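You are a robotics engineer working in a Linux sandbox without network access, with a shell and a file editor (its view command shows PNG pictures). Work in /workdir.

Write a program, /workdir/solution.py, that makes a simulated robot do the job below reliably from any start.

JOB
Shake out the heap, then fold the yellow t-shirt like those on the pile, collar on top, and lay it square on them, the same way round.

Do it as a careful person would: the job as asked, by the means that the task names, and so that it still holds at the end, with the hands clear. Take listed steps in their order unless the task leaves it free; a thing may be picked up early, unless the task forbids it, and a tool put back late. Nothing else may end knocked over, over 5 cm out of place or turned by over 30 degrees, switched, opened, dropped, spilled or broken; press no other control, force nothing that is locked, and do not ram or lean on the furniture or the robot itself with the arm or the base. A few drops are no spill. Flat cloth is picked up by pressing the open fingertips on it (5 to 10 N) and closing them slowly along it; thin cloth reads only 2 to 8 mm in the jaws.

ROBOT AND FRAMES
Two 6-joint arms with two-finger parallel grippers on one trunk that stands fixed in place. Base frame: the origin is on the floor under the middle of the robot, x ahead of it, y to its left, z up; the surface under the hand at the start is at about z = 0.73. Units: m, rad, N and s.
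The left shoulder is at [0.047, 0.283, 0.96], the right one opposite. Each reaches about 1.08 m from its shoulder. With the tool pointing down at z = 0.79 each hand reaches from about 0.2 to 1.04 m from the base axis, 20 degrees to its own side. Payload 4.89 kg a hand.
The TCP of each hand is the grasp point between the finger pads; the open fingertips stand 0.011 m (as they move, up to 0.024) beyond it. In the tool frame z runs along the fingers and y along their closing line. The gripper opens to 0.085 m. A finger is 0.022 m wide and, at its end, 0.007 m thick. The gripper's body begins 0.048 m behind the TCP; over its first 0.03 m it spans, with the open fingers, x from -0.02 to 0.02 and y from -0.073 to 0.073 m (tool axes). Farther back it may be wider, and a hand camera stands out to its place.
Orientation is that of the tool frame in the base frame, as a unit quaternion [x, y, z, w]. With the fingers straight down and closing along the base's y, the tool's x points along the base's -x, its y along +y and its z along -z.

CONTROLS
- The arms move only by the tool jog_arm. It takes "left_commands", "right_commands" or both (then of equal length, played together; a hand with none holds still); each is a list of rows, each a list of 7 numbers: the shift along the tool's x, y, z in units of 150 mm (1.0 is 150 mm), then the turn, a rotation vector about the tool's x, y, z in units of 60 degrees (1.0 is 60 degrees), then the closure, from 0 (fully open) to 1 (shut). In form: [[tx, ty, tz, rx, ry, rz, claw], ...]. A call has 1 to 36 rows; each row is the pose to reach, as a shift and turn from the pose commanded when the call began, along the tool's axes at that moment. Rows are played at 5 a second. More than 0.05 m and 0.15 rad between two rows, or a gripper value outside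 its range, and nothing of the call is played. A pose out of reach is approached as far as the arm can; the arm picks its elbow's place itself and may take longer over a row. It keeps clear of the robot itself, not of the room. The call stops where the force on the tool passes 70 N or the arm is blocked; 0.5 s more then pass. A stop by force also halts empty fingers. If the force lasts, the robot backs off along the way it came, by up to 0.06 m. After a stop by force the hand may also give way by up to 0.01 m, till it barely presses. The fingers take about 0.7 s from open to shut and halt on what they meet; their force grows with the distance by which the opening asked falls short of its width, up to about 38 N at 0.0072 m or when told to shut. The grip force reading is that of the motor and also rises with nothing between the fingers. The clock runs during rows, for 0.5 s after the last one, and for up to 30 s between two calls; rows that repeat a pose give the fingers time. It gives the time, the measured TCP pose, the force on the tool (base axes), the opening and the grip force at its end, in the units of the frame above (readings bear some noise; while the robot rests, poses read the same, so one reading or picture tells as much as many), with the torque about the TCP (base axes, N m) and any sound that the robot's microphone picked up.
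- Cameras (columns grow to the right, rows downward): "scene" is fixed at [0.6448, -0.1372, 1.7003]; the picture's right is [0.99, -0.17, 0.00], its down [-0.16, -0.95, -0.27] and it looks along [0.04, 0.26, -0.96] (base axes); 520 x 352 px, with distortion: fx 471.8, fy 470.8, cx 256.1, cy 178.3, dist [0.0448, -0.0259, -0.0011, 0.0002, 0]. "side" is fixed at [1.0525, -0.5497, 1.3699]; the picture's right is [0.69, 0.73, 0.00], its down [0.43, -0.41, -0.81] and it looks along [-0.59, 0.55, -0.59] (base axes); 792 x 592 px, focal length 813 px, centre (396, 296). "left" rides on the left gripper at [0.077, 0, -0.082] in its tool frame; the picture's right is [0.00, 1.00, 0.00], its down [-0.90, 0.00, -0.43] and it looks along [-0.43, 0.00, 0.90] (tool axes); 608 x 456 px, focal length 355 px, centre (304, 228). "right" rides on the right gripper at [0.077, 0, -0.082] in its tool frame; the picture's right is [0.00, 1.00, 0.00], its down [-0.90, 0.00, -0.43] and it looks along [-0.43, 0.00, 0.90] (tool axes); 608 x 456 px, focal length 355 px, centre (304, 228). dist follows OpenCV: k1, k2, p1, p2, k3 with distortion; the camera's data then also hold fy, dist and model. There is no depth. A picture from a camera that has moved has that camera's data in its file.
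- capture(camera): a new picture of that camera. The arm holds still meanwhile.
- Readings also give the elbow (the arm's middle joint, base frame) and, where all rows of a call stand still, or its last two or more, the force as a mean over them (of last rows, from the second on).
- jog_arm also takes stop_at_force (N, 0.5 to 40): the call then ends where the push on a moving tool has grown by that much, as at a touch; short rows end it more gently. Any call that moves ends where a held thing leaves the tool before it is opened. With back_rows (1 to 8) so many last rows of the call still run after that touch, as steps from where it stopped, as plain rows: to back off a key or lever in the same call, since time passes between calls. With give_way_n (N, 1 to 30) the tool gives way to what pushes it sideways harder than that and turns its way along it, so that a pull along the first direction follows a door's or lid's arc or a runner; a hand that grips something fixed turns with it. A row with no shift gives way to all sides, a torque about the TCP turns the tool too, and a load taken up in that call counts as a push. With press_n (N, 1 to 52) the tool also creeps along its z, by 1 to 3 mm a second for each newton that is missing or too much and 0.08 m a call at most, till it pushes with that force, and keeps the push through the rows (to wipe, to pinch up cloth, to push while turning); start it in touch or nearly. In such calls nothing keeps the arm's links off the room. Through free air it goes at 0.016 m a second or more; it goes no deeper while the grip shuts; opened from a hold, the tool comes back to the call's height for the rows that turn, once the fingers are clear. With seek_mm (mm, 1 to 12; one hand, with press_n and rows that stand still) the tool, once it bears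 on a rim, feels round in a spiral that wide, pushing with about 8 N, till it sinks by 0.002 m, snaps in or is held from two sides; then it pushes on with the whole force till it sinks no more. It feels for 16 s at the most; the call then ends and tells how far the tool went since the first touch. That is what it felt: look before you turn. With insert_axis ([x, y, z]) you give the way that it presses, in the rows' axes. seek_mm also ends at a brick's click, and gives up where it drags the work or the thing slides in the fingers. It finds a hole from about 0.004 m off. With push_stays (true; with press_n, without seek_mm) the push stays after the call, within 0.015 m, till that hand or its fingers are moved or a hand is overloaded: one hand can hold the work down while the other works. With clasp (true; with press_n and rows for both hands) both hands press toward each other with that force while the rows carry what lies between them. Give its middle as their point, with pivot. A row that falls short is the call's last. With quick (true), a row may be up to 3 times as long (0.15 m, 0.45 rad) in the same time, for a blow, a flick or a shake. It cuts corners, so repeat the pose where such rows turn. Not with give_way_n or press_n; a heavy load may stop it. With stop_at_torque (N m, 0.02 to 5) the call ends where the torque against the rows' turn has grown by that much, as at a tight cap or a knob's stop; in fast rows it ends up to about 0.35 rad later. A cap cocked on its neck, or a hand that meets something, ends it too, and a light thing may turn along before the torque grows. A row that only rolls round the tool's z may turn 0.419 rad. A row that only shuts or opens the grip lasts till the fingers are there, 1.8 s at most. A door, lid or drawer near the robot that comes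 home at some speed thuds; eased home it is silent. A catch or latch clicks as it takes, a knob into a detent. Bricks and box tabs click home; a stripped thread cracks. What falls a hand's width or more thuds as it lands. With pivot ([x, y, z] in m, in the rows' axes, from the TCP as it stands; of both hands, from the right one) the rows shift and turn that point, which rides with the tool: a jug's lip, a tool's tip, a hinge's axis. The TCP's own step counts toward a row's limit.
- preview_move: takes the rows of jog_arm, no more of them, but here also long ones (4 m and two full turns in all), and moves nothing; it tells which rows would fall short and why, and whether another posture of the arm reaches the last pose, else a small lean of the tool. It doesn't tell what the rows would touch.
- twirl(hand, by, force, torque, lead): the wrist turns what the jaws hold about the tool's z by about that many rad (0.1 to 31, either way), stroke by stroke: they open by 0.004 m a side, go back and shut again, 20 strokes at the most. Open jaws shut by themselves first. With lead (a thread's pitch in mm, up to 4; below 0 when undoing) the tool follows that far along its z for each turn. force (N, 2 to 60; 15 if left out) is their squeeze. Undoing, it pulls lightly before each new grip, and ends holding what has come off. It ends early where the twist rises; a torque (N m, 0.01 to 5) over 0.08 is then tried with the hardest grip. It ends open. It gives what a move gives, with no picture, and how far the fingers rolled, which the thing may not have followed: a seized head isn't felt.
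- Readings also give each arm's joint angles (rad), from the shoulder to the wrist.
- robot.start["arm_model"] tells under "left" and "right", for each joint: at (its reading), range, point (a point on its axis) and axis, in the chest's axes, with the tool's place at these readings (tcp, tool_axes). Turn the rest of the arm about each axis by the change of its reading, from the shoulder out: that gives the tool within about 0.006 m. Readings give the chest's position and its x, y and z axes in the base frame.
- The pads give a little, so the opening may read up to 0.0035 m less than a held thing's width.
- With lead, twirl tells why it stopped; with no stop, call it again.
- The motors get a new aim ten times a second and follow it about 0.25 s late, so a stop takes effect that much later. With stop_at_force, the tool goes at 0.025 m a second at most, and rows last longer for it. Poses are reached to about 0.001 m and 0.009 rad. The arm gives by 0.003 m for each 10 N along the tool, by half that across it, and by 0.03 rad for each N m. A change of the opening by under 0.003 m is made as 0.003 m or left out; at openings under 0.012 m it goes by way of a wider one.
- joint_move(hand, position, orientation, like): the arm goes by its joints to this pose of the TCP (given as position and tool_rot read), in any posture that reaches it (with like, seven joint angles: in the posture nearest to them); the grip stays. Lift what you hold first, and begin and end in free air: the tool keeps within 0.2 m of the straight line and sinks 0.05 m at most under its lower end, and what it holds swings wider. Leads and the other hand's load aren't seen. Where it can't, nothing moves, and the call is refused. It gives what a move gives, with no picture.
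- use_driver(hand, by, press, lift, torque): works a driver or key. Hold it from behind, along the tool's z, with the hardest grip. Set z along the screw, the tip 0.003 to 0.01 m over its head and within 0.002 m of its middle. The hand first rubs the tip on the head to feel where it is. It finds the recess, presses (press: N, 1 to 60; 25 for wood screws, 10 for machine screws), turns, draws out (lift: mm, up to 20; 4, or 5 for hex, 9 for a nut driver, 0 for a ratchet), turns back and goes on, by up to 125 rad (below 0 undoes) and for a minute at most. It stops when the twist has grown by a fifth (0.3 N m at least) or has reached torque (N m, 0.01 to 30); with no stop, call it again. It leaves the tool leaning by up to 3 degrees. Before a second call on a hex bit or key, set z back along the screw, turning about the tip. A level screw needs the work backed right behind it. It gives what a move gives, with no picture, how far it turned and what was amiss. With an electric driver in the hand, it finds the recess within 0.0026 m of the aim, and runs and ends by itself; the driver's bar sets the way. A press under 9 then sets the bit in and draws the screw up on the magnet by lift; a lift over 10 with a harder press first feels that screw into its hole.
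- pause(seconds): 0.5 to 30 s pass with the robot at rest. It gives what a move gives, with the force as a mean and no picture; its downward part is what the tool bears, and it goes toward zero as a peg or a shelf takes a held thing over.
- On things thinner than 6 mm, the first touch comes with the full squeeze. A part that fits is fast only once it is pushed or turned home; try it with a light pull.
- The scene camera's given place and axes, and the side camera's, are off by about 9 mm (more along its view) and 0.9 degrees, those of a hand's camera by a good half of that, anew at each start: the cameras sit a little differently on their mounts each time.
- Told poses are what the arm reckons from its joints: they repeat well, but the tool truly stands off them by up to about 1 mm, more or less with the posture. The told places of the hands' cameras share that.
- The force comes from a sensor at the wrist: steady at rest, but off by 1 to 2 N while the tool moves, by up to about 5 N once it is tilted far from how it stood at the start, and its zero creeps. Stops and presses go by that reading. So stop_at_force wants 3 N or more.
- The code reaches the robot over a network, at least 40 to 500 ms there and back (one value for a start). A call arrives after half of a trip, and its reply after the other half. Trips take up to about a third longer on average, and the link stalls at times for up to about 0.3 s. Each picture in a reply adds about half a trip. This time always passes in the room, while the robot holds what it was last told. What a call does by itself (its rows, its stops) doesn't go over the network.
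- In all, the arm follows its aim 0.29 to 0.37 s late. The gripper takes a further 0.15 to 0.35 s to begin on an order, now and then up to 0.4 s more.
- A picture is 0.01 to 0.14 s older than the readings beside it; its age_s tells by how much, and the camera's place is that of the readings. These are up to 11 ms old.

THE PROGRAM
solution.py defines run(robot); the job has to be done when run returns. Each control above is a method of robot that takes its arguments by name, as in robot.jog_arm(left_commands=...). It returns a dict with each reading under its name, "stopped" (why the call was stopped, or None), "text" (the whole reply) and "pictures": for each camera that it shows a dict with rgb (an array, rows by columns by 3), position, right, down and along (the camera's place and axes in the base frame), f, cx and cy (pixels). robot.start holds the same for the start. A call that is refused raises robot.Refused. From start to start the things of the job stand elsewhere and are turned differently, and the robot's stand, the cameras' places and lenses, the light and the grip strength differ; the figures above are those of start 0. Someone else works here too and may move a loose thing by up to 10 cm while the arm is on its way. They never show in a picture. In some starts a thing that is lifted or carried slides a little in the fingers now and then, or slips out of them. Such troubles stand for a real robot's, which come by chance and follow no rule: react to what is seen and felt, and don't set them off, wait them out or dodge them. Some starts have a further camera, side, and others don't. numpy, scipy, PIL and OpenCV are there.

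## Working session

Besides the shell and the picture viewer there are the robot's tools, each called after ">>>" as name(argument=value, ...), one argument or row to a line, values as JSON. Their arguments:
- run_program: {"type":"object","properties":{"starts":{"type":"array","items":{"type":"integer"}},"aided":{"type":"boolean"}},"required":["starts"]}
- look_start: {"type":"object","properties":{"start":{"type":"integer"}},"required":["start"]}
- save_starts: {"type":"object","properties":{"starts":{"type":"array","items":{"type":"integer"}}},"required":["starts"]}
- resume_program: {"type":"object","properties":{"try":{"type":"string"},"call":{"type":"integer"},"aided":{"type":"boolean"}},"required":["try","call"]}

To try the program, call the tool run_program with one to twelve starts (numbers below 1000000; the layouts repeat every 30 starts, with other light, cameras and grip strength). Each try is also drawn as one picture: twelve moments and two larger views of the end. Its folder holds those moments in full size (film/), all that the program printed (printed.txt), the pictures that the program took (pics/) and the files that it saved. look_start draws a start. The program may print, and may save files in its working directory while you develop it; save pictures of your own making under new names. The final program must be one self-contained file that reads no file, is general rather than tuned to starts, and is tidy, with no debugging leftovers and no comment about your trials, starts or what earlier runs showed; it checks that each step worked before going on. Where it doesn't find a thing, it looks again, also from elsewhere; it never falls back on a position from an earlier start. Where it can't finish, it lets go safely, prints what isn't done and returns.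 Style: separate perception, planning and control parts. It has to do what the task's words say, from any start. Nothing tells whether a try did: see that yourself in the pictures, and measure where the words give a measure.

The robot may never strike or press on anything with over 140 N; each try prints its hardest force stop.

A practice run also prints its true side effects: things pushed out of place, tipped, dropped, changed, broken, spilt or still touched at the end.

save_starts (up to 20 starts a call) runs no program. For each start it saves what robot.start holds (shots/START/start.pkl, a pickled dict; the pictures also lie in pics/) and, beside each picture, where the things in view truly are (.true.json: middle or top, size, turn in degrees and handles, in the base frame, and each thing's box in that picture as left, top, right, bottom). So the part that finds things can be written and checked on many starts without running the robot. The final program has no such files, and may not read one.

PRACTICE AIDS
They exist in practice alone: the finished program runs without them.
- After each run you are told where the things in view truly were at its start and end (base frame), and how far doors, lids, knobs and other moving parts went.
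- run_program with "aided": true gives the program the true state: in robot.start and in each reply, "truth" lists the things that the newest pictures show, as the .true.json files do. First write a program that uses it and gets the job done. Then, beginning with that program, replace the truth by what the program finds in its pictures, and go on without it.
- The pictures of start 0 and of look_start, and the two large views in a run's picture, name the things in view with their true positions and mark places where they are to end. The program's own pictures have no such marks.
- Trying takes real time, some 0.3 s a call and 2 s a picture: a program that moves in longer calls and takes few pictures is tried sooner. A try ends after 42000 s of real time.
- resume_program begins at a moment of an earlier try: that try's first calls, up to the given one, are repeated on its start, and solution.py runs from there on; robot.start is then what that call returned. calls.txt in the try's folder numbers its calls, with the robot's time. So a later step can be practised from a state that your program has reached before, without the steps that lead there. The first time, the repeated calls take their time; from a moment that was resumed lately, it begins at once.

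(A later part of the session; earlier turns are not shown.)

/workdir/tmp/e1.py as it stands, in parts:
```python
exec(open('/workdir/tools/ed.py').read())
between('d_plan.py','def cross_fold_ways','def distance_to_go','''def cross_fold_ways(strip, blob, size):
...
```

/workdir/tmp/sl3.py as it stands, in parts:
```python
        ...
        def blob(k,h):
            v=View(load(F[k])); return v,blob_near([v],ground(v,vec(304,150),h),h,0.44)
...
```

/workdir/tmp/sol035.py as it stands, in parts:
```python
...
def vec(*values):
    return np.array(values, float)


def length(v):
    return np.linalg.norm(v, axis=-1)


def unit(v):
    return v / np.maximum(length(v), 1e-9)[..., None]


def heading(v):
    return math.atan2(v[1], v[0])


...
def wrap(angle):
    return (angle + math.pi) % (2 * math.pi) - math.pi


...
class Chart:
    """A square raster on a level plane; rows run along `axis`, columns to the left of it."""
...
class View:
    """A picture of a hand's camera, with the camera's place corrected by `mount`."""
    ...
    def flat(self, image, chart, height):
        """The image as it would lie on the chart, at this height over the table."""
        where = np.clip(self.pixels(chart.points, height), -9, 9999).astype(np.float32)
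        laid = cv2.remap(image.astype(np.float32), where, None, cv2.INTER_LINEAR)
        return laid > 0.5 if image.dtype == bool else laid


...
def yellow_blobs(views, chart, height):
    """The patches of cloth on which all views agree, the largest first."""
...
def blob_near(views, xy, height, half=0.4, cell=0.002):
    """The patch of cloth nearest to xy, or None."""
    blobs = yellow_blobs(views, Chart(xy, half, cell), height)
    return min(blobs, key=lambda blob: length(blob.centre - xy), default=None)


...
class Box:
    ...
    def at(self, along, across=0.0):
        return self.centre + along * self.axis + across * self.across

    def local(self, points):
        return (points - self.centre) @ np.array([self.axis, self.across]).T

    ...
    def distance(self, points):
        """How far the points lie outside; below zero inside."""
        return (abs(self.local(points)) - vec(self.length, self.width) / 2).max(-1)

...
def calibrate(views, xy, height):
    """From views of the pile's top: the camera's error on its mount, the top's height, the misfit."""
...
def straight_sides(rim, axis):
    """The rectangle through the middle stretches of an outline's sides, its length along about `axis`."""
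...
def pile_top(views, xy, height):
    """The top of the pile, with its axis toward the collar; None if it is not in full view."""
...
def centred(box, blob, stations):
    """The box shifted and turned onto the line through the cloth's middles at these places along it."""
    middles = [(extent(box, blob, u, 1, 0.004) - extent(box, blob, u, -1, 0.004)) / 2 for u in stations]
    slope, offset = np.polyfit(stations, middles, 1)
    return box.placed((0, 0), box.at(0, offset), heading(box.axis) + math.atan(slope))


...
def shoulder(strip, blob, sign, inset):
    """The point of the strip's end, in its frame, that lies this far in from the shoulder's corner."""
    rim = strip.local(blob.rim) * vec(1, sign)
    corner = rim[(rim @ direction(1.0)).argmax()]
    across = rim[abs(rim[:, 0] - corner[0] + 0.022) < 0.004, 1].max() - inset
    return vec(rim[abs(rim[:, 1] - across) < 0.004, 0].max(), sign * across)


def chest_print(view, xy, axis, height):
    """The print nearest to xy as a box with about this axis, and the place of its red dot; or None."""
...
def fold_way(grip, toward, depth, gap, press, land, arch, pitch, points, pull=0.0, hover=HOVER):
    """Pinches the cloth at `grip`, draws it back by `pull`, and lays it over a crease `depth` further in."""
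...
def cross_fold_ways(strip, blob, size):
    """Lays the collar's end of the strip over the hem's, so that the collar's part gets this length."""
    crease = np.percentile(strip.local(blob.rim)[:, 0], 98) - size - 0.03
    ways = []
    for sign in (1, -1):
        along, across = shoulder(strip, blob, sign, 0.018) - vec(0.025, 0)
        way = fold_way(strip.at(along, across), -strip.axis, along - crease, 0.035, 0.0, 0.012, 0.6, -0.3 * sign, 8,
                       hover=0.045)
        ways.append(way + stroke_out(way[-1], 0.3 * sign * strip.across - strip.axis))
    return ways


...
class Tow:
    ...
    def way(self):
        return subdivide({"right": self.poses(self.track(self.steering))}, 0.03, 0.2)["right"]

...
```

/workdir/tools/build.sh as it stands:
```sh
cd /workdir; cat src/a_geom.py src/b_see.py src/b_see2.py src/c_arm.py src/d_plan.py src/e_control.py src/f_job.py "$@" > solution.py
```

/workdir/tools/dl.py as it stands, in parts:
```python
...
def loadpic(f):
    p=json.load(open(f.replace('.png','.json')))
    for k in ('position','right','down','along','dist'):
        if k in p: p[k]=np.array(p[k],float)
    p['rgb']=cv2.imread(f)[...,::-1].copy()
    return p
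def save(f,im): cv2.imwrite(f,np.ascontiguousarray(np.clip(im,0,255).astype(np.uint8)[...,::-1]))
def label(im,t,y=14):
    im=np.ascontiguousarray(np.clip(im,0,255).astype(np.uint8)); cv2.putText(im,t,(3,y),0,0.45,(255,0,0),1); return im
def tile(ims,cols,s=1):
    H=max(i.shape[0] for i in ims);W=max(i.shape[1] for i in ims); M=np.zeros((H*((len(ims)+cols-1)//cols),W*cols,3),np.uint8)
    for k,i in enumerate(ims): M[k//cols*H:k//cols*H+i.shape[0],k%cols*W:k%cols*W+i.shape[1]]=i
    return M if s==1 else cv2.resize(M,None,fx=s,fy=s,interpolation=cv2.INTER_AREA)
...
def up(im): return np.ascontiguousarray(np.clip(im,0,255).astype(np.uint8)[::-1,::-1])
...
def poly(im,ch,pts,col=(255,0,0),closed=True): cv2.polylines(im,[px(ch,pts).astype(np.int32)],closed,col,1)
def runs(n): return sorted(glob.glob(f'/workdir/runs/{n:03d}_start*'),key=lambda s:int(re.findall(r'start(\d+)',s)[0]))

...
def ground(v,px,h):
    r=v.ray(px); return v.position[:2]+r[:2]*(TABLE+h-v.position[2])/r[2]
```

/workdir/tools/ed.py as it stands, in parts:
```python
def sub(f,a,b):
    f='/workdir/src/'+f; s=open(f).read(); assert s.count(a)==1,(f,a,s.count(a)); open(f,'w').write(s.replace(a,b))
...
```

View /workdir/tmp/j.png

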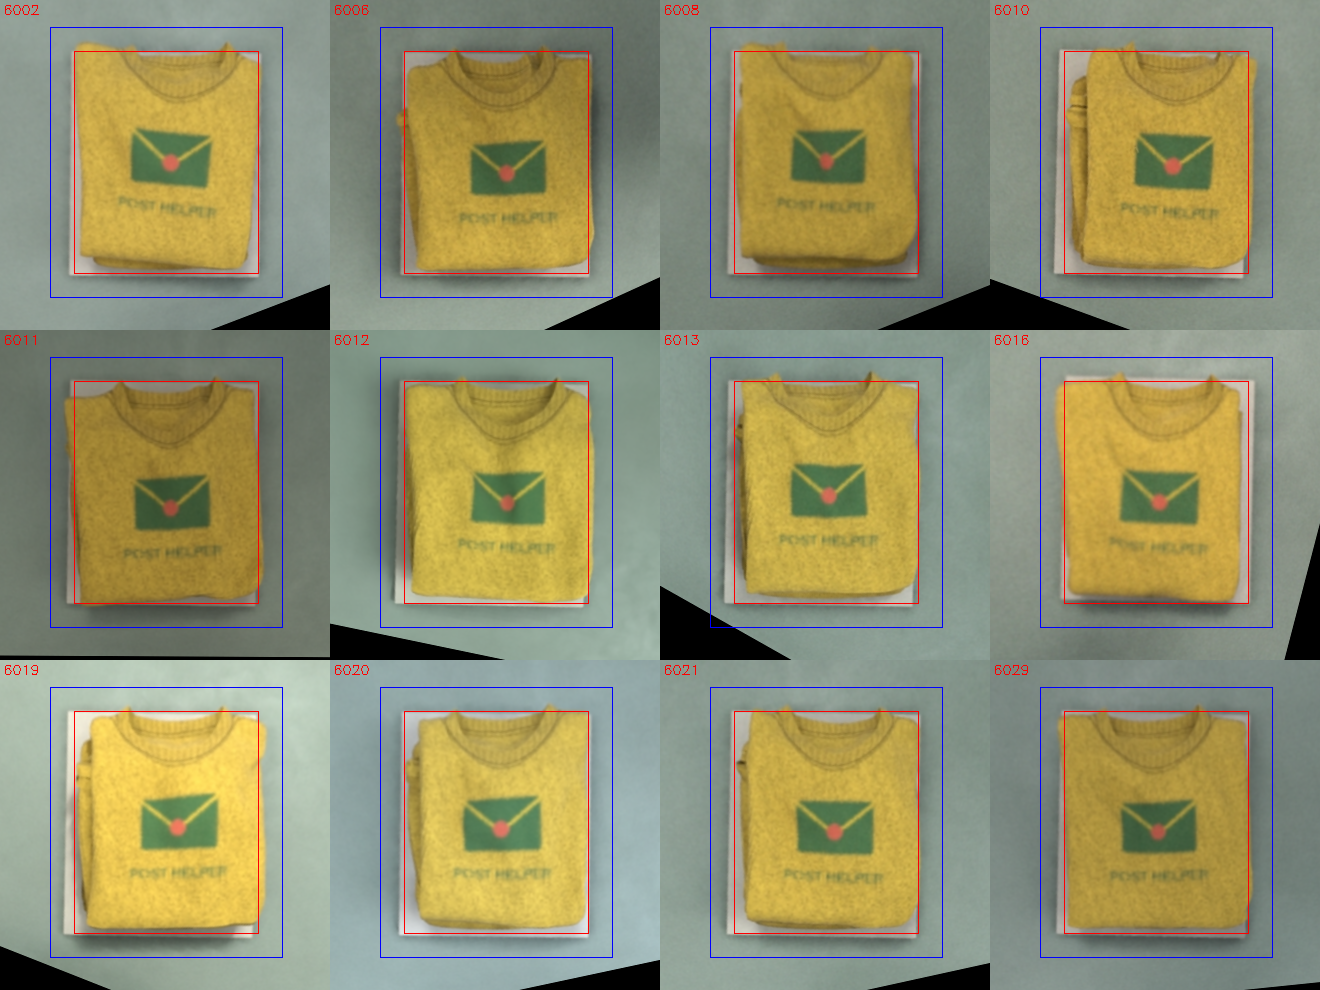

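```bash
cd /workdir; cat > tmp/skew.py <<'EOF'
exec(open('/workdir/tools/dl.py').read())
CAM=np.array([[0,1,0],[-0.9023,0,-0.4311],[-0.4311,0,0.9023]])
def load(f):
    p=loadpic(f); A=np.array([p['right'],p['down'],p['along']]); rot=A.T@CAM
    p['tool']=(p['position']-rot@vec(0.077,0,-0.082),rot); p['opening']=0.085; return p
ims=[];R=[]
for n in sys.argv[1:]:
  for r in runs(int(n)):
    s=r.split('start')[1]
    F=[f for f in sorted(glob.glob(r+'/pics/*_right.png')) if not os.path.basename(f).startswith('000')]
    V=[View(load(f)) for f in F[:10]]
    k=next(i for i,v in enumerate(V) if v.position[2]<1.29)
    b=[b for b in yellow_blobs([V[k-1]],Chart((0.7,-0.3),0.85,0.004),0.03) if b.fill>0.84 and 0.025<b.area<0.055 and b.centre[1]<-0.25][0]
    views=V[k:k+4]+[V[k-1]]; m,h,mis=calibrate(views,b.centre,0.04); P=pile_top(views,b.centre,h)
    strip=None;packet=None
    for f in F[12:-4]:
        v=View(load(f),m)
        if v.position[2]<1.05: continue
        c=ground(v,vec(304,160),0.006)
        B=[x for x in yellow_blobs([v],Chart(c,0.3),0.006) if P.distance(x.centre)>0.08 and x.whole]
        if not B: continue
        if B[0].length>0.35 and B[0].width<0.215: strip=(v,B[0])
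        if B[0].length<0.27 and strip and not packet: packet=(v,blob_near([v],B[0].centre,0.012,0.2,0.001))
    v,A=strip; S=straight_sides(A.rim,vec(-0.1,-1)); S=centred(S,A,S.length*vec(-0.4,-0.33,0.3,0.38))
    g=[shoulder(S,A,q,0.018) for q in (1,-1)]
    tip=S.local(A.rim); tip=tip[tip[:,0]>tip[:,0].max()-0.006].mean(0)
    v2,K=packet; KB=straight_sides(K.rim,-S.axis); pr=chest_print(v2,KB.centre,KB.axis,0.025)
    v3=View(load(F[-1]),m); pr3=chest_print(v3,P.centre,P.axis,0.07); E=blob_near([v3],P.centre,0.058,0.25,0.001); EB=straight_sides(E.rim,P.axis)
    row=[1000*(g[0][1]+g[1][1])/2, -1000*S.local(pr[1])[1], -1000*S.local(KB.centre)[1], 1000*KB.local(pr[1])[1], math.degrees(wrap(heading(pr[0].axis)-heading(-S.axis))), 1000*EB.local(pr3[1])[1], math.degrees(wrap(heading(pr3[0].axis)-heading(EB.axis))),1000*KB.width,1000*EB.width]
    R.append(row); print(s,' '.join('%6.1f'%x for x in row))
    ch=Chart(S.at(-0.12),0.14,0.28/240,-S.axis); im=up(v2.flat(v2.rgb,ch,0.018))[:240,:240].copy(); poly(im,ch,A.rim,(255,0,0)); ims.append(label(im,s))
print('     grips  dot/S  pack/S dot/pack printturn | dot/end  printturn  widths'); print(np.mean(R,0).round(1)); print(np.std(R,0).round(1)); print(np.corrcoef(np.array(R)[:,[0,1,3,5]].T).round(2))
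save('/workdir/tmp/a.png',tile(ims,6))
EOF
python3 tmp/skew.py 35 36
```

```text
5010   -0.2   -0.5   -2.9    2.3   -3.1   -2.0    0.8  189.3  191.1
5011   -0.1   20.2    9.9   10.3    3.6    5.5   -0.7  186.8  188.6
5013   -0.5   -0.9    1.4   -2.0   -2.7  -10.2   -2.0  175.4  179.9
5014   -1.6  -15.1  -12.1   -3.0   -4.0  -12.5   -3.1  181.9  186.6
5015   -0.9   -0.0   -0.3    0.1   -0.5   -4.2   -2.6  166.1  178.4
5017    1.3   16.6    5.3   12.1    3.2    4.6   -0.5  176.6  173.3
5019   -0.8   -4.6   -2.2   -2.8   -2.5   -9.7    0.0  177.0  184.8
5024   -0.1   -0.4   -0.5    0.0   -2.2   -6.2   -0.6  167.1  175.7
5028   -0.6   12.5    8.1    4.1    4.1   -4.1   -0.7  172.9  179.5
5032    0.3    3.6    3.2    0.3   -5.7   -3.8   -1.1  186.7  191.5
5033   -0.3   -0.9    0.8   -1.6   -0.6   -4.5   -2.3  179.6  182.8
5037   -1.1   -8.4   -5.6   -2.8   -9.1   -8.4   -0.2  183.1  184.9
6002   -1.1    8.1    7.0    1.7    7.9   -3.8   -2.5  173.3  179.8
6006   -0.0   -4.0   -1.9   -2.6   -6.5   -9.2   -2.7  186.8  189.3
6008   -0.1    0.9   -5.2    5.8   -7.5   -1.5   -3.6  178.0  179.9
6010   -1.2   -3.3   -0.7   -3.0   -3.6  -11.0   -1.6  177.2  185.2
6011   -0.9   -0.7   -0.8    0.1   -3.6   -4.4   -3.7  189.2  191.3
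6012   -2.6    1.7    1.1    1.2    1.4   -7.6   -2.2  181.4  189.7
6013   -0.1    1.9   -2.8    4.3   -4.9    1.0    0.7  174.9  180.4
6016    0.5    7.8   10.4   -2.0    1.6   -9.6   -4.0  173.2  179.9
6019   -1.4   -0.7    1.9   -2.9   -7.7   -5.5   -2.1  179.6  187.7
6020   -0.5    0.5   -0.4    0.7   -2.8   -3.0   -0.8  174.7  179.8
6021   -0.3    2.0   -0.8    2.7    2.8   -4.7    1.0  170.6  179.2
6029   -0.2    8.1    5.3    3.3    4.0   -0.3   -1.8  184.5  186.9
     grips  dot/S  pack/S dot/pack printturn | dot/end  printturn  widths
[ -0.5   1.9   0.8   1.1  -1.6  -4.8  -1.5 178.6 183.6]
[0.8 7.4 5.1 4.  4.3 4.5 1.4 6.4 5.1]
[[1.   0.5  0.5  0.52]
 [0.5  1.   0.79 0.75]
 [0.5  0.79 1.   0.9 ]
 [0.52 0.75 0.9  1.  ]]
```

View /workdir/tmp/a.png

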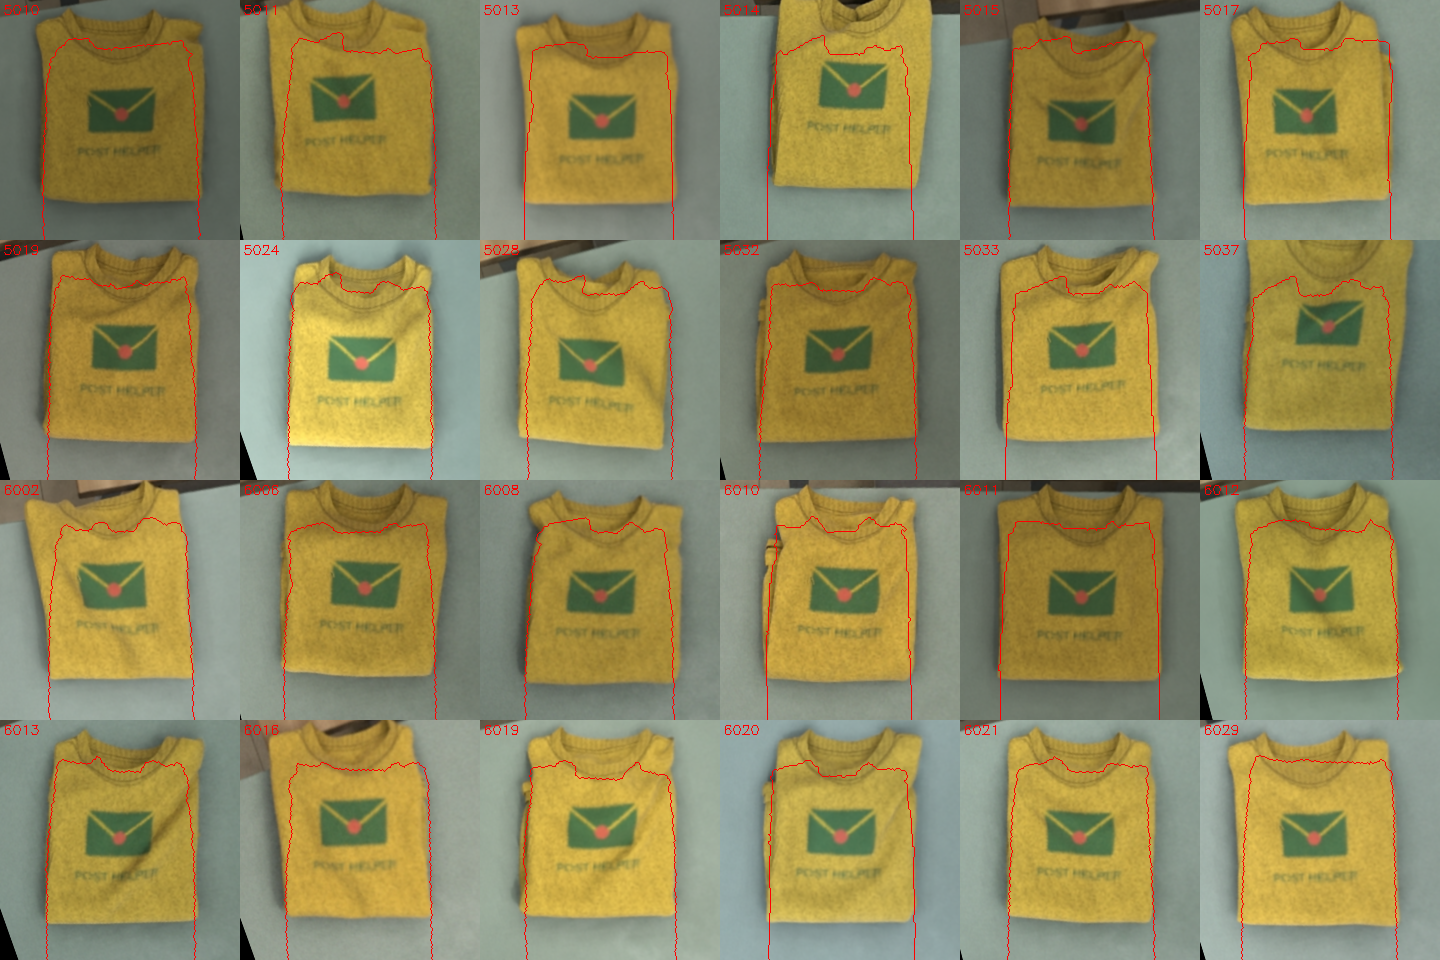

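```bash
cd /workdir; python3 - <<'EOF'
exec(open('/workdir/tools/ed.py').read())
sub('d_plan.py','''    """Lays the collar's end of the strip over the hem's, so that the collar's part gets this length."""
    crease = np.percentile(strip.local(blob.rim)[:, 0], 98) - size - 0.03
''','''    """Lays the collar's end of the strip over the hem's, so that the collar's part gets this length.

    It is aimed a little away from the side that will be towed, as towing draws the top layer that way."""
    crease = np.percentile(strip.local(blob.rim)[:, 0], 98) - size - 0.03
    toward = -unit(strip.axis + 0.02 * strip.across)
''')
sub('d_plan.py','''        way = fold_way(strip.at(along, across), -strip.axis, along - crease, 0.035, 0.0, 0.012, 0.6, -0.3 * sign, 8,
''','''        way = fold_way(strip.at(along, across), toward, along - crease, 0.035, 0.0, 0.012, 0.6, -0.3 * sign, 8,
''')
EOF
sh tools/build.sh; python3 -c "import solution"; diff tmp/sol035.py solution.py; cp solution.py tmp/sol037.py; rm -rf src037; cp -r src src037
```

```text
859c859,861
<     """Lays the collar's end of the strip over the hem's, so that the collar's part gets this length."""
---
>     """Lays the collar's end of the strip over the hem's, so that the collar's part gets this length.
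> 
>     It is aimed a little away from the side that will be towed, as towing draws the top layer that way."""
860a863
>     toward = -unit(strip.axis + 0.02 * strip.across)
864c867
<         way = fold_way(strip.at(along, across), -strip.axis, along - crease, 0.035, 0.0, 0.012, 0.6, -0.3 * sign, 8,
---
>         way = fold_way(strip.at(along, across), toward, along - crease, 0.035, 0.0, 0.012, 0.6, -0.3 * sign, 8,
```

>>> run_program(
  starts=[8025,8027,8034,8035,8036,8038,8020,8029,8014,8011,8017,8037],
)

```text
start 8025: the program ran to its end; ended at 171 s after 68 calls; force stops 0; side effects: none; picture: runs/037_start8025/film.png
truly, at the start (base frame, m): yellow t-shirt middle [0.709, 0.008, 0.762], its own corners (two of the hem, then the upper outer ends) [[0.63, 0.008, 0.731], [0.703, 0.012, 0.731], [0.754, -0.093, 0.731], [0.658, 0.088, 0.731]], the middle of its top edge [0.792, -0.018, 0.735], 20% lying open; red tape gun middle [0.706, 0.474, 0.759], turned 10.0 degrees
truly, at the end (base frame, m): yellow t-shirt middle [0.582, -0.609, 0.794], its own corners (two of the hem, then the upper outer ends) [[0.647, -0.586, 0.796], [0.625, -0.661, 0.798], [0.586, -0.636, 0.79], [0.608, -0.662, 0.803]], the middle of its top edge [0.687, -0.651, 0.78], 27% lying open; folded yellow t-shirt middle [0.582, -0.61, 0.769], turned -110.0 degrees; folded yellow t-shirt middle [0.589, -0.606, 0.748], turned -113.0 degrees; pile board middle [0.588, -0.607, 0.734], turned -111.0 degrees; red tape gun middle [0.706, 0.474, 0.759], turned 10.0 degrees
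The shirt lies folded on the pile.

start 8027: the program ran to its end; ended at 188 s after 67 calls; force stops 0; side effects: none; picture: runs/037_start8027/film.png
truly, at the start (base frame, m): yellow t-shirt middle [0.677, -0.121, 0.762], its own corners (two of the hem, then the upper outer ends) [[0.6, -0.104, 0.731], [0.672, -0.115, 0.731], [0.698, -0.229, 0.731], [0.646, -0.032, 0.731]], the middle of its top edge [0.752, -0.165, 0.735], 20% lying open; red tape gun middle [0.656, 0.374, 0.759], turned 10.0 degrees
truly, at the end (base frame, m): yellow t-shirt middle [0.513, -0.649, 0.795], its own corners (two of the hem, then the upper outer ends) [[0.572, -0.606, 0.798], [0.564, -0.67, 0.797], [0.535, -0.678, 0.788], [0.495, -0.633, 0.793]], the middle of its top edge [0.629, -0.629, 0.777], 28% lying open; red tape gun middle [0.656, 0.374, 0.759], turned 10.0 degrees; folded yellow t-shirt middle [0.512, -0.645, 0.769], turned -86.0 degrees; folded yellow t-shirt middle [0.518, -0.638, 0.748], turned -88.0 degrees; pile board middle [0.518, -0.639, 0.734], turned -87.0 degrees
The shirt lies folded on the pile.

start 8034: the program ran to its end; ended at 190 s after 71 calls; force stops 0; side effects: none; picture: runs/037_start8034/film.png
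truly, at the start (base frame, m): yellow t-shirt middle [0.6, -0.017, 0.762], its own corners (two of the hem, then the upper outer ends) [[0.526, 0.011, 0.731], [0.596, -0.01, 0.731], [0.606, -0.127, 0.731], [0.581, 0.076, 0.731]], the middle of its top edge [0.668, -0.07, 0.735], 20% lying open; red tape gun middle [0.606, 0.474, 0.759], turned 10.0 degrees
truly, at the end (base frame, m): yellow t-shirt middle [0.528, -0.574, 0.793], its own corners (two of the hem, then the upper outer ends) [[0.586, -0.502, 0.793], [0.6, -0.58, 0.797], [0.542, -0.554, 0.796], [0.57, -0.613, 0.802]], the middle of its top edge [0.636, -0.546, 0.781], 28% lying open; folded yellow t-shirt middle [0.535, -0.569, 0.769], turned -72.0 degrees; red tape gun middle [0.606, 0.474, 0.759], turned 10.0 degrees; folded yellow t-shirt middle [0.538, -0.561, 0.748], turned -74.0 degrees; pile board middle [0.538, -0.563, 0.734], turned -73.0 degrees
The shirt lies folded on the pile.

start 8035: the program ran to its end; ended at 165 s after 67 calls; force stops 0; side effects: none; picture: runs/037_start8035/film.png
truly, at the start (base frame, m): yellow t-shirt middle [0.794, -0.018, 0.762], its own corners (two of the hem, then the upper outer ends) [[0.717, 0.001, 0.731], [0.788, -0.012, 0.731], [0.812, -0.127, 0.731], [0.764, 0.072, 0.731]], the middle of its top edge [0.867, -0.064, 0.735], 21% lying open; red tape gun middle [0.756, 0.474, 0.759], turned 10.0 degrees; folded yellow t-shirt middle [0.621, -0.564, 0.769], turned -104.0 degrees
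truly, at the end (base frame, m): yellow t-shirt middle [0.621, -0.567, 0.792], its own corners (two of the hem, then the upper outer ends) [[0.686, -0.549, 0.794], [0.655, -0.611, 0.798], [0.61, -0.657, 0.778], [0.665, -0.6, 0.793]], the middle of its top edge [0.736, -0.589, 0.777], 30% lying open; folded yellow t-shirt middle [0.621, -0.564, 0.769], turned -104.0 degrees; folded yellow t-shirt middle [0.628, -0.559, 0.748], turned -106.0 degrees; pile board middle [0.627, -0.56, 0.734], turned -105.0 degrees; red tape gun middle [0.756, 0.474, 0.759], turned 10.0 degrees
The shirt lies folded on the pile.

start 8036: the program ran to its end; ended at 178 s after 68 calls; force stops 0; side effects: none; picture: runs/037_start8036/film.png
truly, at the start (base frame, m): yellow t-shirt middle [0.611, -0.135, 0.762], its own corners (two of the hem, then the upper outer ends) [[0.538, -0.166, 0.731], [0.603, -0.134, 0.731], [0.69, -0.212, 0.731], [0.533, -0.081, 0.731]], the middle of its top edge [0.697, -0.128, 0.735], 21% lying open; red tape gun middle [0.656, 0.324, 0.759], turned 10.0 degrees
truly, at the end (base frame, m): yellow t-shirt middle [0.61, -0.777, 0.794], its own corners (two of the hem, then the upper outer ends) [[0.695, -0.761, 0.794], [0.676, -0.824, 0.797], [0.606, -0.792, 0.793], [0.651, -0.743, 0.799]], the middle of its top edge [0.714, -0.802, 0.781], 28% lying open; red tape gun middle [0.656, 0.324, 0.759], turned 10.0 degrees; folded yellow t-shirt middle [0.612, -0.783, 0.769], turned -103.0 degrees; folded yellow t-shirt middle [0.619, -0.778, 0.748], turned -106.0 degrees; pile board middle [0.618, -0.779, 0.734], turned -104.0 degrees
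The shirt lies folded on the pile.

start 8038: the program ran to its end; ended at 183 s after 67 calls; force stops 0; side effects: none; picture: runs/037_start8038/film.png
truly, at the start (base frame, m): yellow t-shirt middle [0.708, 0.085, 0.762], its own corners (two of the hem, then the upper outer ends) [[0.631, 0.103, 0.731], [0.703, 0.091, 0.731], [0.728, -0.023, 0.731], [0.677, 0.174, 0.731]], the middle of its top edge [0.783, 0.04, 0.735], 20% lying open; red tape gun middle [0.656, 0.524, 0.759], turned 10.0 degrees
truly, at the end (base frame, m): yellow t-shirt middle [0.476, -0.623, 0.795], its own corners (two of the hem, then the upper outer ends) [[0.552, -0.579, 0.788], [0.543, -0.638, 0.793], [0.494, -0.683, 0.799], [0.476, -0.615, 0.792]], the middle of its top edge [0.587, -0.6, 0.781], 26% lying open; folded yellow t-shirt middle [0.48, -0.623, 0.769], turned -84.0 degrees; pile board middle [0.485, -0.618, 0.734], turned -85.0 degrees; red tape gun middle [0.656, 0.524, 0.759], turned 10.0 degrees
The shirt lies folded on the pile.

start 8020: the program ran to its end; ended at 182 s after 67 calls; force stops 0; side effects: none; picture: runs/037_start8020/film.png
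truly, at the start (base frame, m): yellow t-shirt middle [0.787, -0.049, 0.762], its own corners (two of the hem, then the upper outer ends) [[0.709, -0.036, 0.731], [0.781, -0.043, 0.731], [0.814, -0.156, 0.731], [0.75, 0.038, 0.731]], the middle of its top edge [0.864, -0.089, 0.735], 21% lying open; folded yellow t-shirt middle [0.605, -0.593, 0.769], turned -70.0 degrees; folded yellow t-shirt middle [0.608, -0.585, 0.748], turned -72.0 degrees; pile board middle [0.608, -0.587, 0.734], turned -71.0 degrees; red tape gun middle [0.756, 0.424, 0.759], turned 10.0 degrees
truly, at the end (base frame, m): yellow t-shirt middle [0.599, -0.594, 0.794], its own corners (two of the hem, then the upper outer ends) [[0.646, -0.532, 0.797], [0.66, -0.594, 0.796], [0.638, -0.659, 0.785], [0.608, -0.574, 0.785]], the middle of its top edge [0.702, -0.55, 0.781], 27% lying open; folded yellow t-shirt middle [0.605, -0.593, 0.769], turned -70.0 degrees; folded yellow t-shirt middle [0.608, -0.585, 0.748], turned -72.0 degrees; pile board middle [0.608, -0.587, 0.734], turned -71.0 degrees; red tape gun middle [0.756, 0.424, 0.759], turned 10.0 degrees
The shirt lies folded on the pile.

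start 8029: the program ran to its end; ended at 200 s after 67 calls; force stops 0; side effects: none; picture: runs/037_start8029/film.png
truly, at the start (base frame, m): yellow t-shirt middle [0.645, -0.088, 0.762], its own corners (two of the hem, then the upper outer ends) [[0.568, -0.108, 0.731], [0.638, -0.086, 0.731], [0.712, -0.176, 0.731], [0.577, -0.023, 0.731]], the middle of its top edge [0.732, -0.095, 0.735], 20% lying open; red tape gun middle [0.606, 0.374, 0.759], turned 10.0 degrees
truly, at the end (base frame, m): yellow t-shirt middle [0.465, -0.641, 0.794], its own corners (two of the hem, then the upper outer ends) [[0.518, -0.57, 0.793], [0.524, -0.665, 0.797], [0.481, -0.704, 0.796], [0.477, -0.595, 0.796]], the middle of its top edge [0.579, -0.606, 0.778], 29% lying open; red tape gun middle [0.606, 0.374, 0.759], turned 10.0 degrees; folded yellow t-shirt middle [0.469, -0.641, 0.769], turned -69.0 degrees; folded yellow t-shirt middle [0.472, -0.633, 0.748], turned -71.0 degrees; pile board middle [0.472, -0.635, 0.734], turned -70.0 degrees
The shirt lies folded on the pile.

start 8014: the program ran to its end; ended at 171 s after 67 calls; force stops 0; side effects: none; picture: runs/037_start8014/film.png
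truly, at the start (base frame, m): yellow t-shirt middle [0.733, -0.035, 0.762], its own corners (two of the hem, then the upper outer ends) [[0.654, -0.03, 0.731], [0.727, -0.031, 0.731], [0.771, -0.139, 0.731], [0.688, 0.048, 0.731]], the middle of its top edge [0.814, -0.067, 0.735], 21% lying open; red tape gun middle [0.756, 0.424, 0.759], turned 10.0 degrees
truly, at the end (base frame, m): yellow t-shirt middle [0.617, -0.65, 0.793], its own corners (two of the hem, then the upper outer ends) [[0.64, -0.592, 0.8], [0.675, -0.659, 0.795], [0.635, -0.621, 0.794], [0.657, -0.664, 0.805]], the middle of its top edge [0.73, -0.616, 0.781], 29% lying open; pile board middle [0.627, -0.643, 0.734], turned -72.0 degrees; red tape gun middle [0.756, 0.424, 0.759], turned 10.0 degrees
The shirt lies folded on the pile.

start 8011: the program ran to its end; ended at 171 s after 68 calls; force stops 0; side effects: none; picture: runs/037_start8011/film.png
truly, at the start (base frame, m): yellow t-shirt middle [0.728, -0.104, 0.762], its own corners (two of the hem, then the upper outer ends) [[0.65, -0.089, 0.731], [0.723, -0.098, 0.731], [0.752, -0.211, 0.731], [0.693, -0.016, 0.731]], the middle of its top edge [0.804, -0.146, 0.735], 20% lying open; red tape gun middle [0.656, 0.374, 0.759], turned 10.0 degrees
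truly, at the end (base frame, m): yellow t-shirt middle [0.512, -0.664, 0.794], its own corners (two of the hem, then the upper outer ends) [[0.595, -0.654, 0.791], [0.549, -0.715, 0.799], [0.527, -0.65, 0.795], [0.533, -0.665, 0.803]], the middle of its top edge [0.625, -0.704, 0.781], 27% lying open; red tape gun middle [0.656, 0.374, 0.759], turned 10.0 degrees; folded yellow t-shirt middle [0.521, -0.664, 0.769], turned -103.0 degrees; folded yellow t-shirt middle [0.528, -0.659, 0.748], turned -106.0 degrees; pile board middle [0.527, -0.66, 0.734], turned -104.0 degrees
The shirt lies folded on the pile.

start 8017: the program ran to its end; ended at 192 s after 68 calls; force stops 0; side effects: none; picture: runs/037_start8017/film.png
truly, at the start (base frame, m): yellow t-shirt middle [0.754, 0.187, 0.762], its own corners (two of the hem, then the upper outer ends) [[0.676, 0.172, 0.731], [0.747, 0.189, 0.731], [0.816, 0.095, 0.731], [0.689, 0.256, 0.731]], the middle of its top edge [0.84, 0.175, 0.735], 20% lying open; folded yellow t-shirt middle [0.633, -0.364, 0.769], turned -104.0 degrees; folded yellow t-shirt middle [0.64, -0.36, 0.748], turned -107.0 degrees; pile board middle [0.639, -0.361, 0.734], turned -105.0 degrees
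truly, at the end (base frame, m): yellow t-shirt middle [0.61, -0.36, 0.793], its own corners (two of the hem, then the upper outer ends) [[0.679, -0.34, 0.791], [0.635, -0.412, 0.798], [0.645, -0.373, 0.784], [0.671, -0.399, 0.796]], the middle of its top edge [0.737, -0.378, 0.781], 31% lying open; folded yellow t-shirt middle [0.633, -0.364, 0.769], turned -104.0 degrees; folded yellow t-shirt middle [0.64, -0.36, 0.748], turned -107.0 degrees; pile board middle [0.639, -0.361, 0.734], turned -105.0 degrees
Not done: laying it square on the pile; a corner lies 0.026 m off the pile's.

start 8037: the program ran to its end; ended at 167 s after 67 calls; force stops 0; side effects: none; picture: runs/037_start8037/film.png
truly, at the start (base frame, m): yellow t-shirt middle [0.643, -0.034, 0.762], its own corners (two of the hem, then the upper outer ends) [[0.567, -0.011, 0.731], [0.638, -0.028, 0.731], [0.655, -0.144, 0.731], [0.618, 0.057, 0.731]], the middle of its top edge [0.714, -0.084, 0.735], 20% lying open; red tape gun middle [0.656, 0.424, 0.759], turned 10.0 degrees
truly, at the end (base frame, m): yellow t-shirt middle [0.56, -0.734, 0.793], its own corners (two of the hem, then the upper outer ends) [[0.568, -0.659, 0.794], [0.629, -0.746, 0.799], [0.578, -0.753, 0.795], [0.595, -0.732, 0.805]], the middle of its top edge [0.668, -0.696, 0.781], 30% lying open; red tape gun middle [0.656, 0.424, 0.759], turned 10.0 degrees; pile board middle [0.569, -0.726, 0.734], turned -68.0 degrees
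The shirt lies folded on the pile.
```

```bash
cd /workdir; python3 tmp/judge.py 37; python3 tmp/skew.py 37
```

```text
8011 size 240 x 182 | past the edges: collar   7 left  -9 crease   4 right   2 | turn -3 | past own sides  5 fill 0.90 | dot [-9. -9.] | 26 pics The shirt lies folded on the pile.
8014 size 233 x 186 | past the edges: collar   7 left  -2 crease  -3 right  -1 | turn  0 | past own sides  6 fill 0.93 | dot [-6. -6.] | 26 pics The shirt lies folded on the pile.
8017 size 253 x 215 | past the edges: collar   6 left  20 crease  18 right   6 | turn  6 | past own sides  9 fill 0.83 | dot [-16.  -1.] | 26 pics Not done: laying it square on the pile; a corner lies 0.026 m off the pile's.
8020 size 226 x 192 | past the edges: collar   1 left   3 crease  -4 right  -0 | turn  2 | past own sides  5 fill 0.89 | dot [-11.  -2.] | 26 pics The shirt lies folded on the pile.
8025 size 231 x 184 | past the edges: collar   7 left  -1 crease  -6 right  -4 | turn  2 | past own sides  5 fill 0.92 | dot [-10.  -5.] | 26 pics The shirt lies folded on the pile.
8027 size 235 x 186 | past the edges: collar  12 left  -8 crease  -6 right   5 | turn  0 | past own sides  7 fill 0.92 | dot [-0.  5.] | 26 pics The shirt lies folded on the pile.
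8029 size 232 x 188 | past the edges: collar   7 left   2 crease  -4 right  -3 | turn  0 | past own sides  6 fill 0.92 | dot [-4. -5.] | 26 pics The shirt lies folded on the pile.
8034 size 225 x 191 | past the edges: collar  -0 left   0 crease  -3 right   2 | turn  0 | past own sides  5 fill 0.90 | dot [-14. -11.] | 27 pics The shirt lies folded on the pile.
8035 size 232 x 207 | past the edges: collar   8 left  10 crease  -6 right   8 | turn  1 | past own sides  8 fill 0.89 | dot [-3. -1.] | 26 pics The shirt lies folded on the pile.
8036 size 225 x 206 | past the edges: collar   3 left  15 crease  -7 right   3 | turn  6 | past own sides  8 fill 0.90 | dot [-15.  -6.] | 26 pics The shirt lies folded on the pile.
8037 size 227 x 203 | past the edges: collar   4 left   7 crease  -7 right   7 | turn  1 | past own sides  6 fill 0.91 | dot [ -9. -11.] | 26 pics The shirt lies folded on the pile.
8038 size 228 x 185 | past the edges: collar   4 left  -1 crease  -4 right  -2 | turn  3 | past own sides  8 fill 0.91 | dot [-11.   4.] | 26 pics The shirt lies folded on the pile.
8011   -0.4    5.1    4.0    2.0    5.0   -5.2   -1.4  171.3  177.1
8014   -0.8   -2.0   -3.9    1.7   -2.5   -5.3   -0.2  183.0  182.4
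8017   -1.1   14.4    9.3    5.1    1.7    0.2    1.7  195.0  195.9
8020   -0.3    0.1   -4.2    4.1   -0.7   -1.9    0.3  174.0  179.8
8025   -1.4   -1.4   -1.4   -0.0   -1.5   -5.6    1.0  171.0  179.0
8027   -1.5    8.4   -1.3    9.3    2.9   10.9   -0.8  177.4  182.6
8029   -1.1    8.3   10.5   -1.6    3.9   -6.1   -1.5  179.8  182.8
8034    0.0   -9.3   -9.0   -0.2   -3.6   -8.1   -0.7  181.9  185.3
8035   -1.0    0.6   -7.0    7.5   -1.0    3.6    0.9  193.3  195.4Traceback (most recent call last):
  File "/workdir/tmp/skew.py", line 24, in <module>
    v,A=strip; S=straight_sides(A.rim,vec(-0.1,-1)); S=centred(S,A,S.length*vec(-0.4,-0.33,0.3,0.38))
    ^^^
TypeError: cannot unpack non-iterable NoneType object
```

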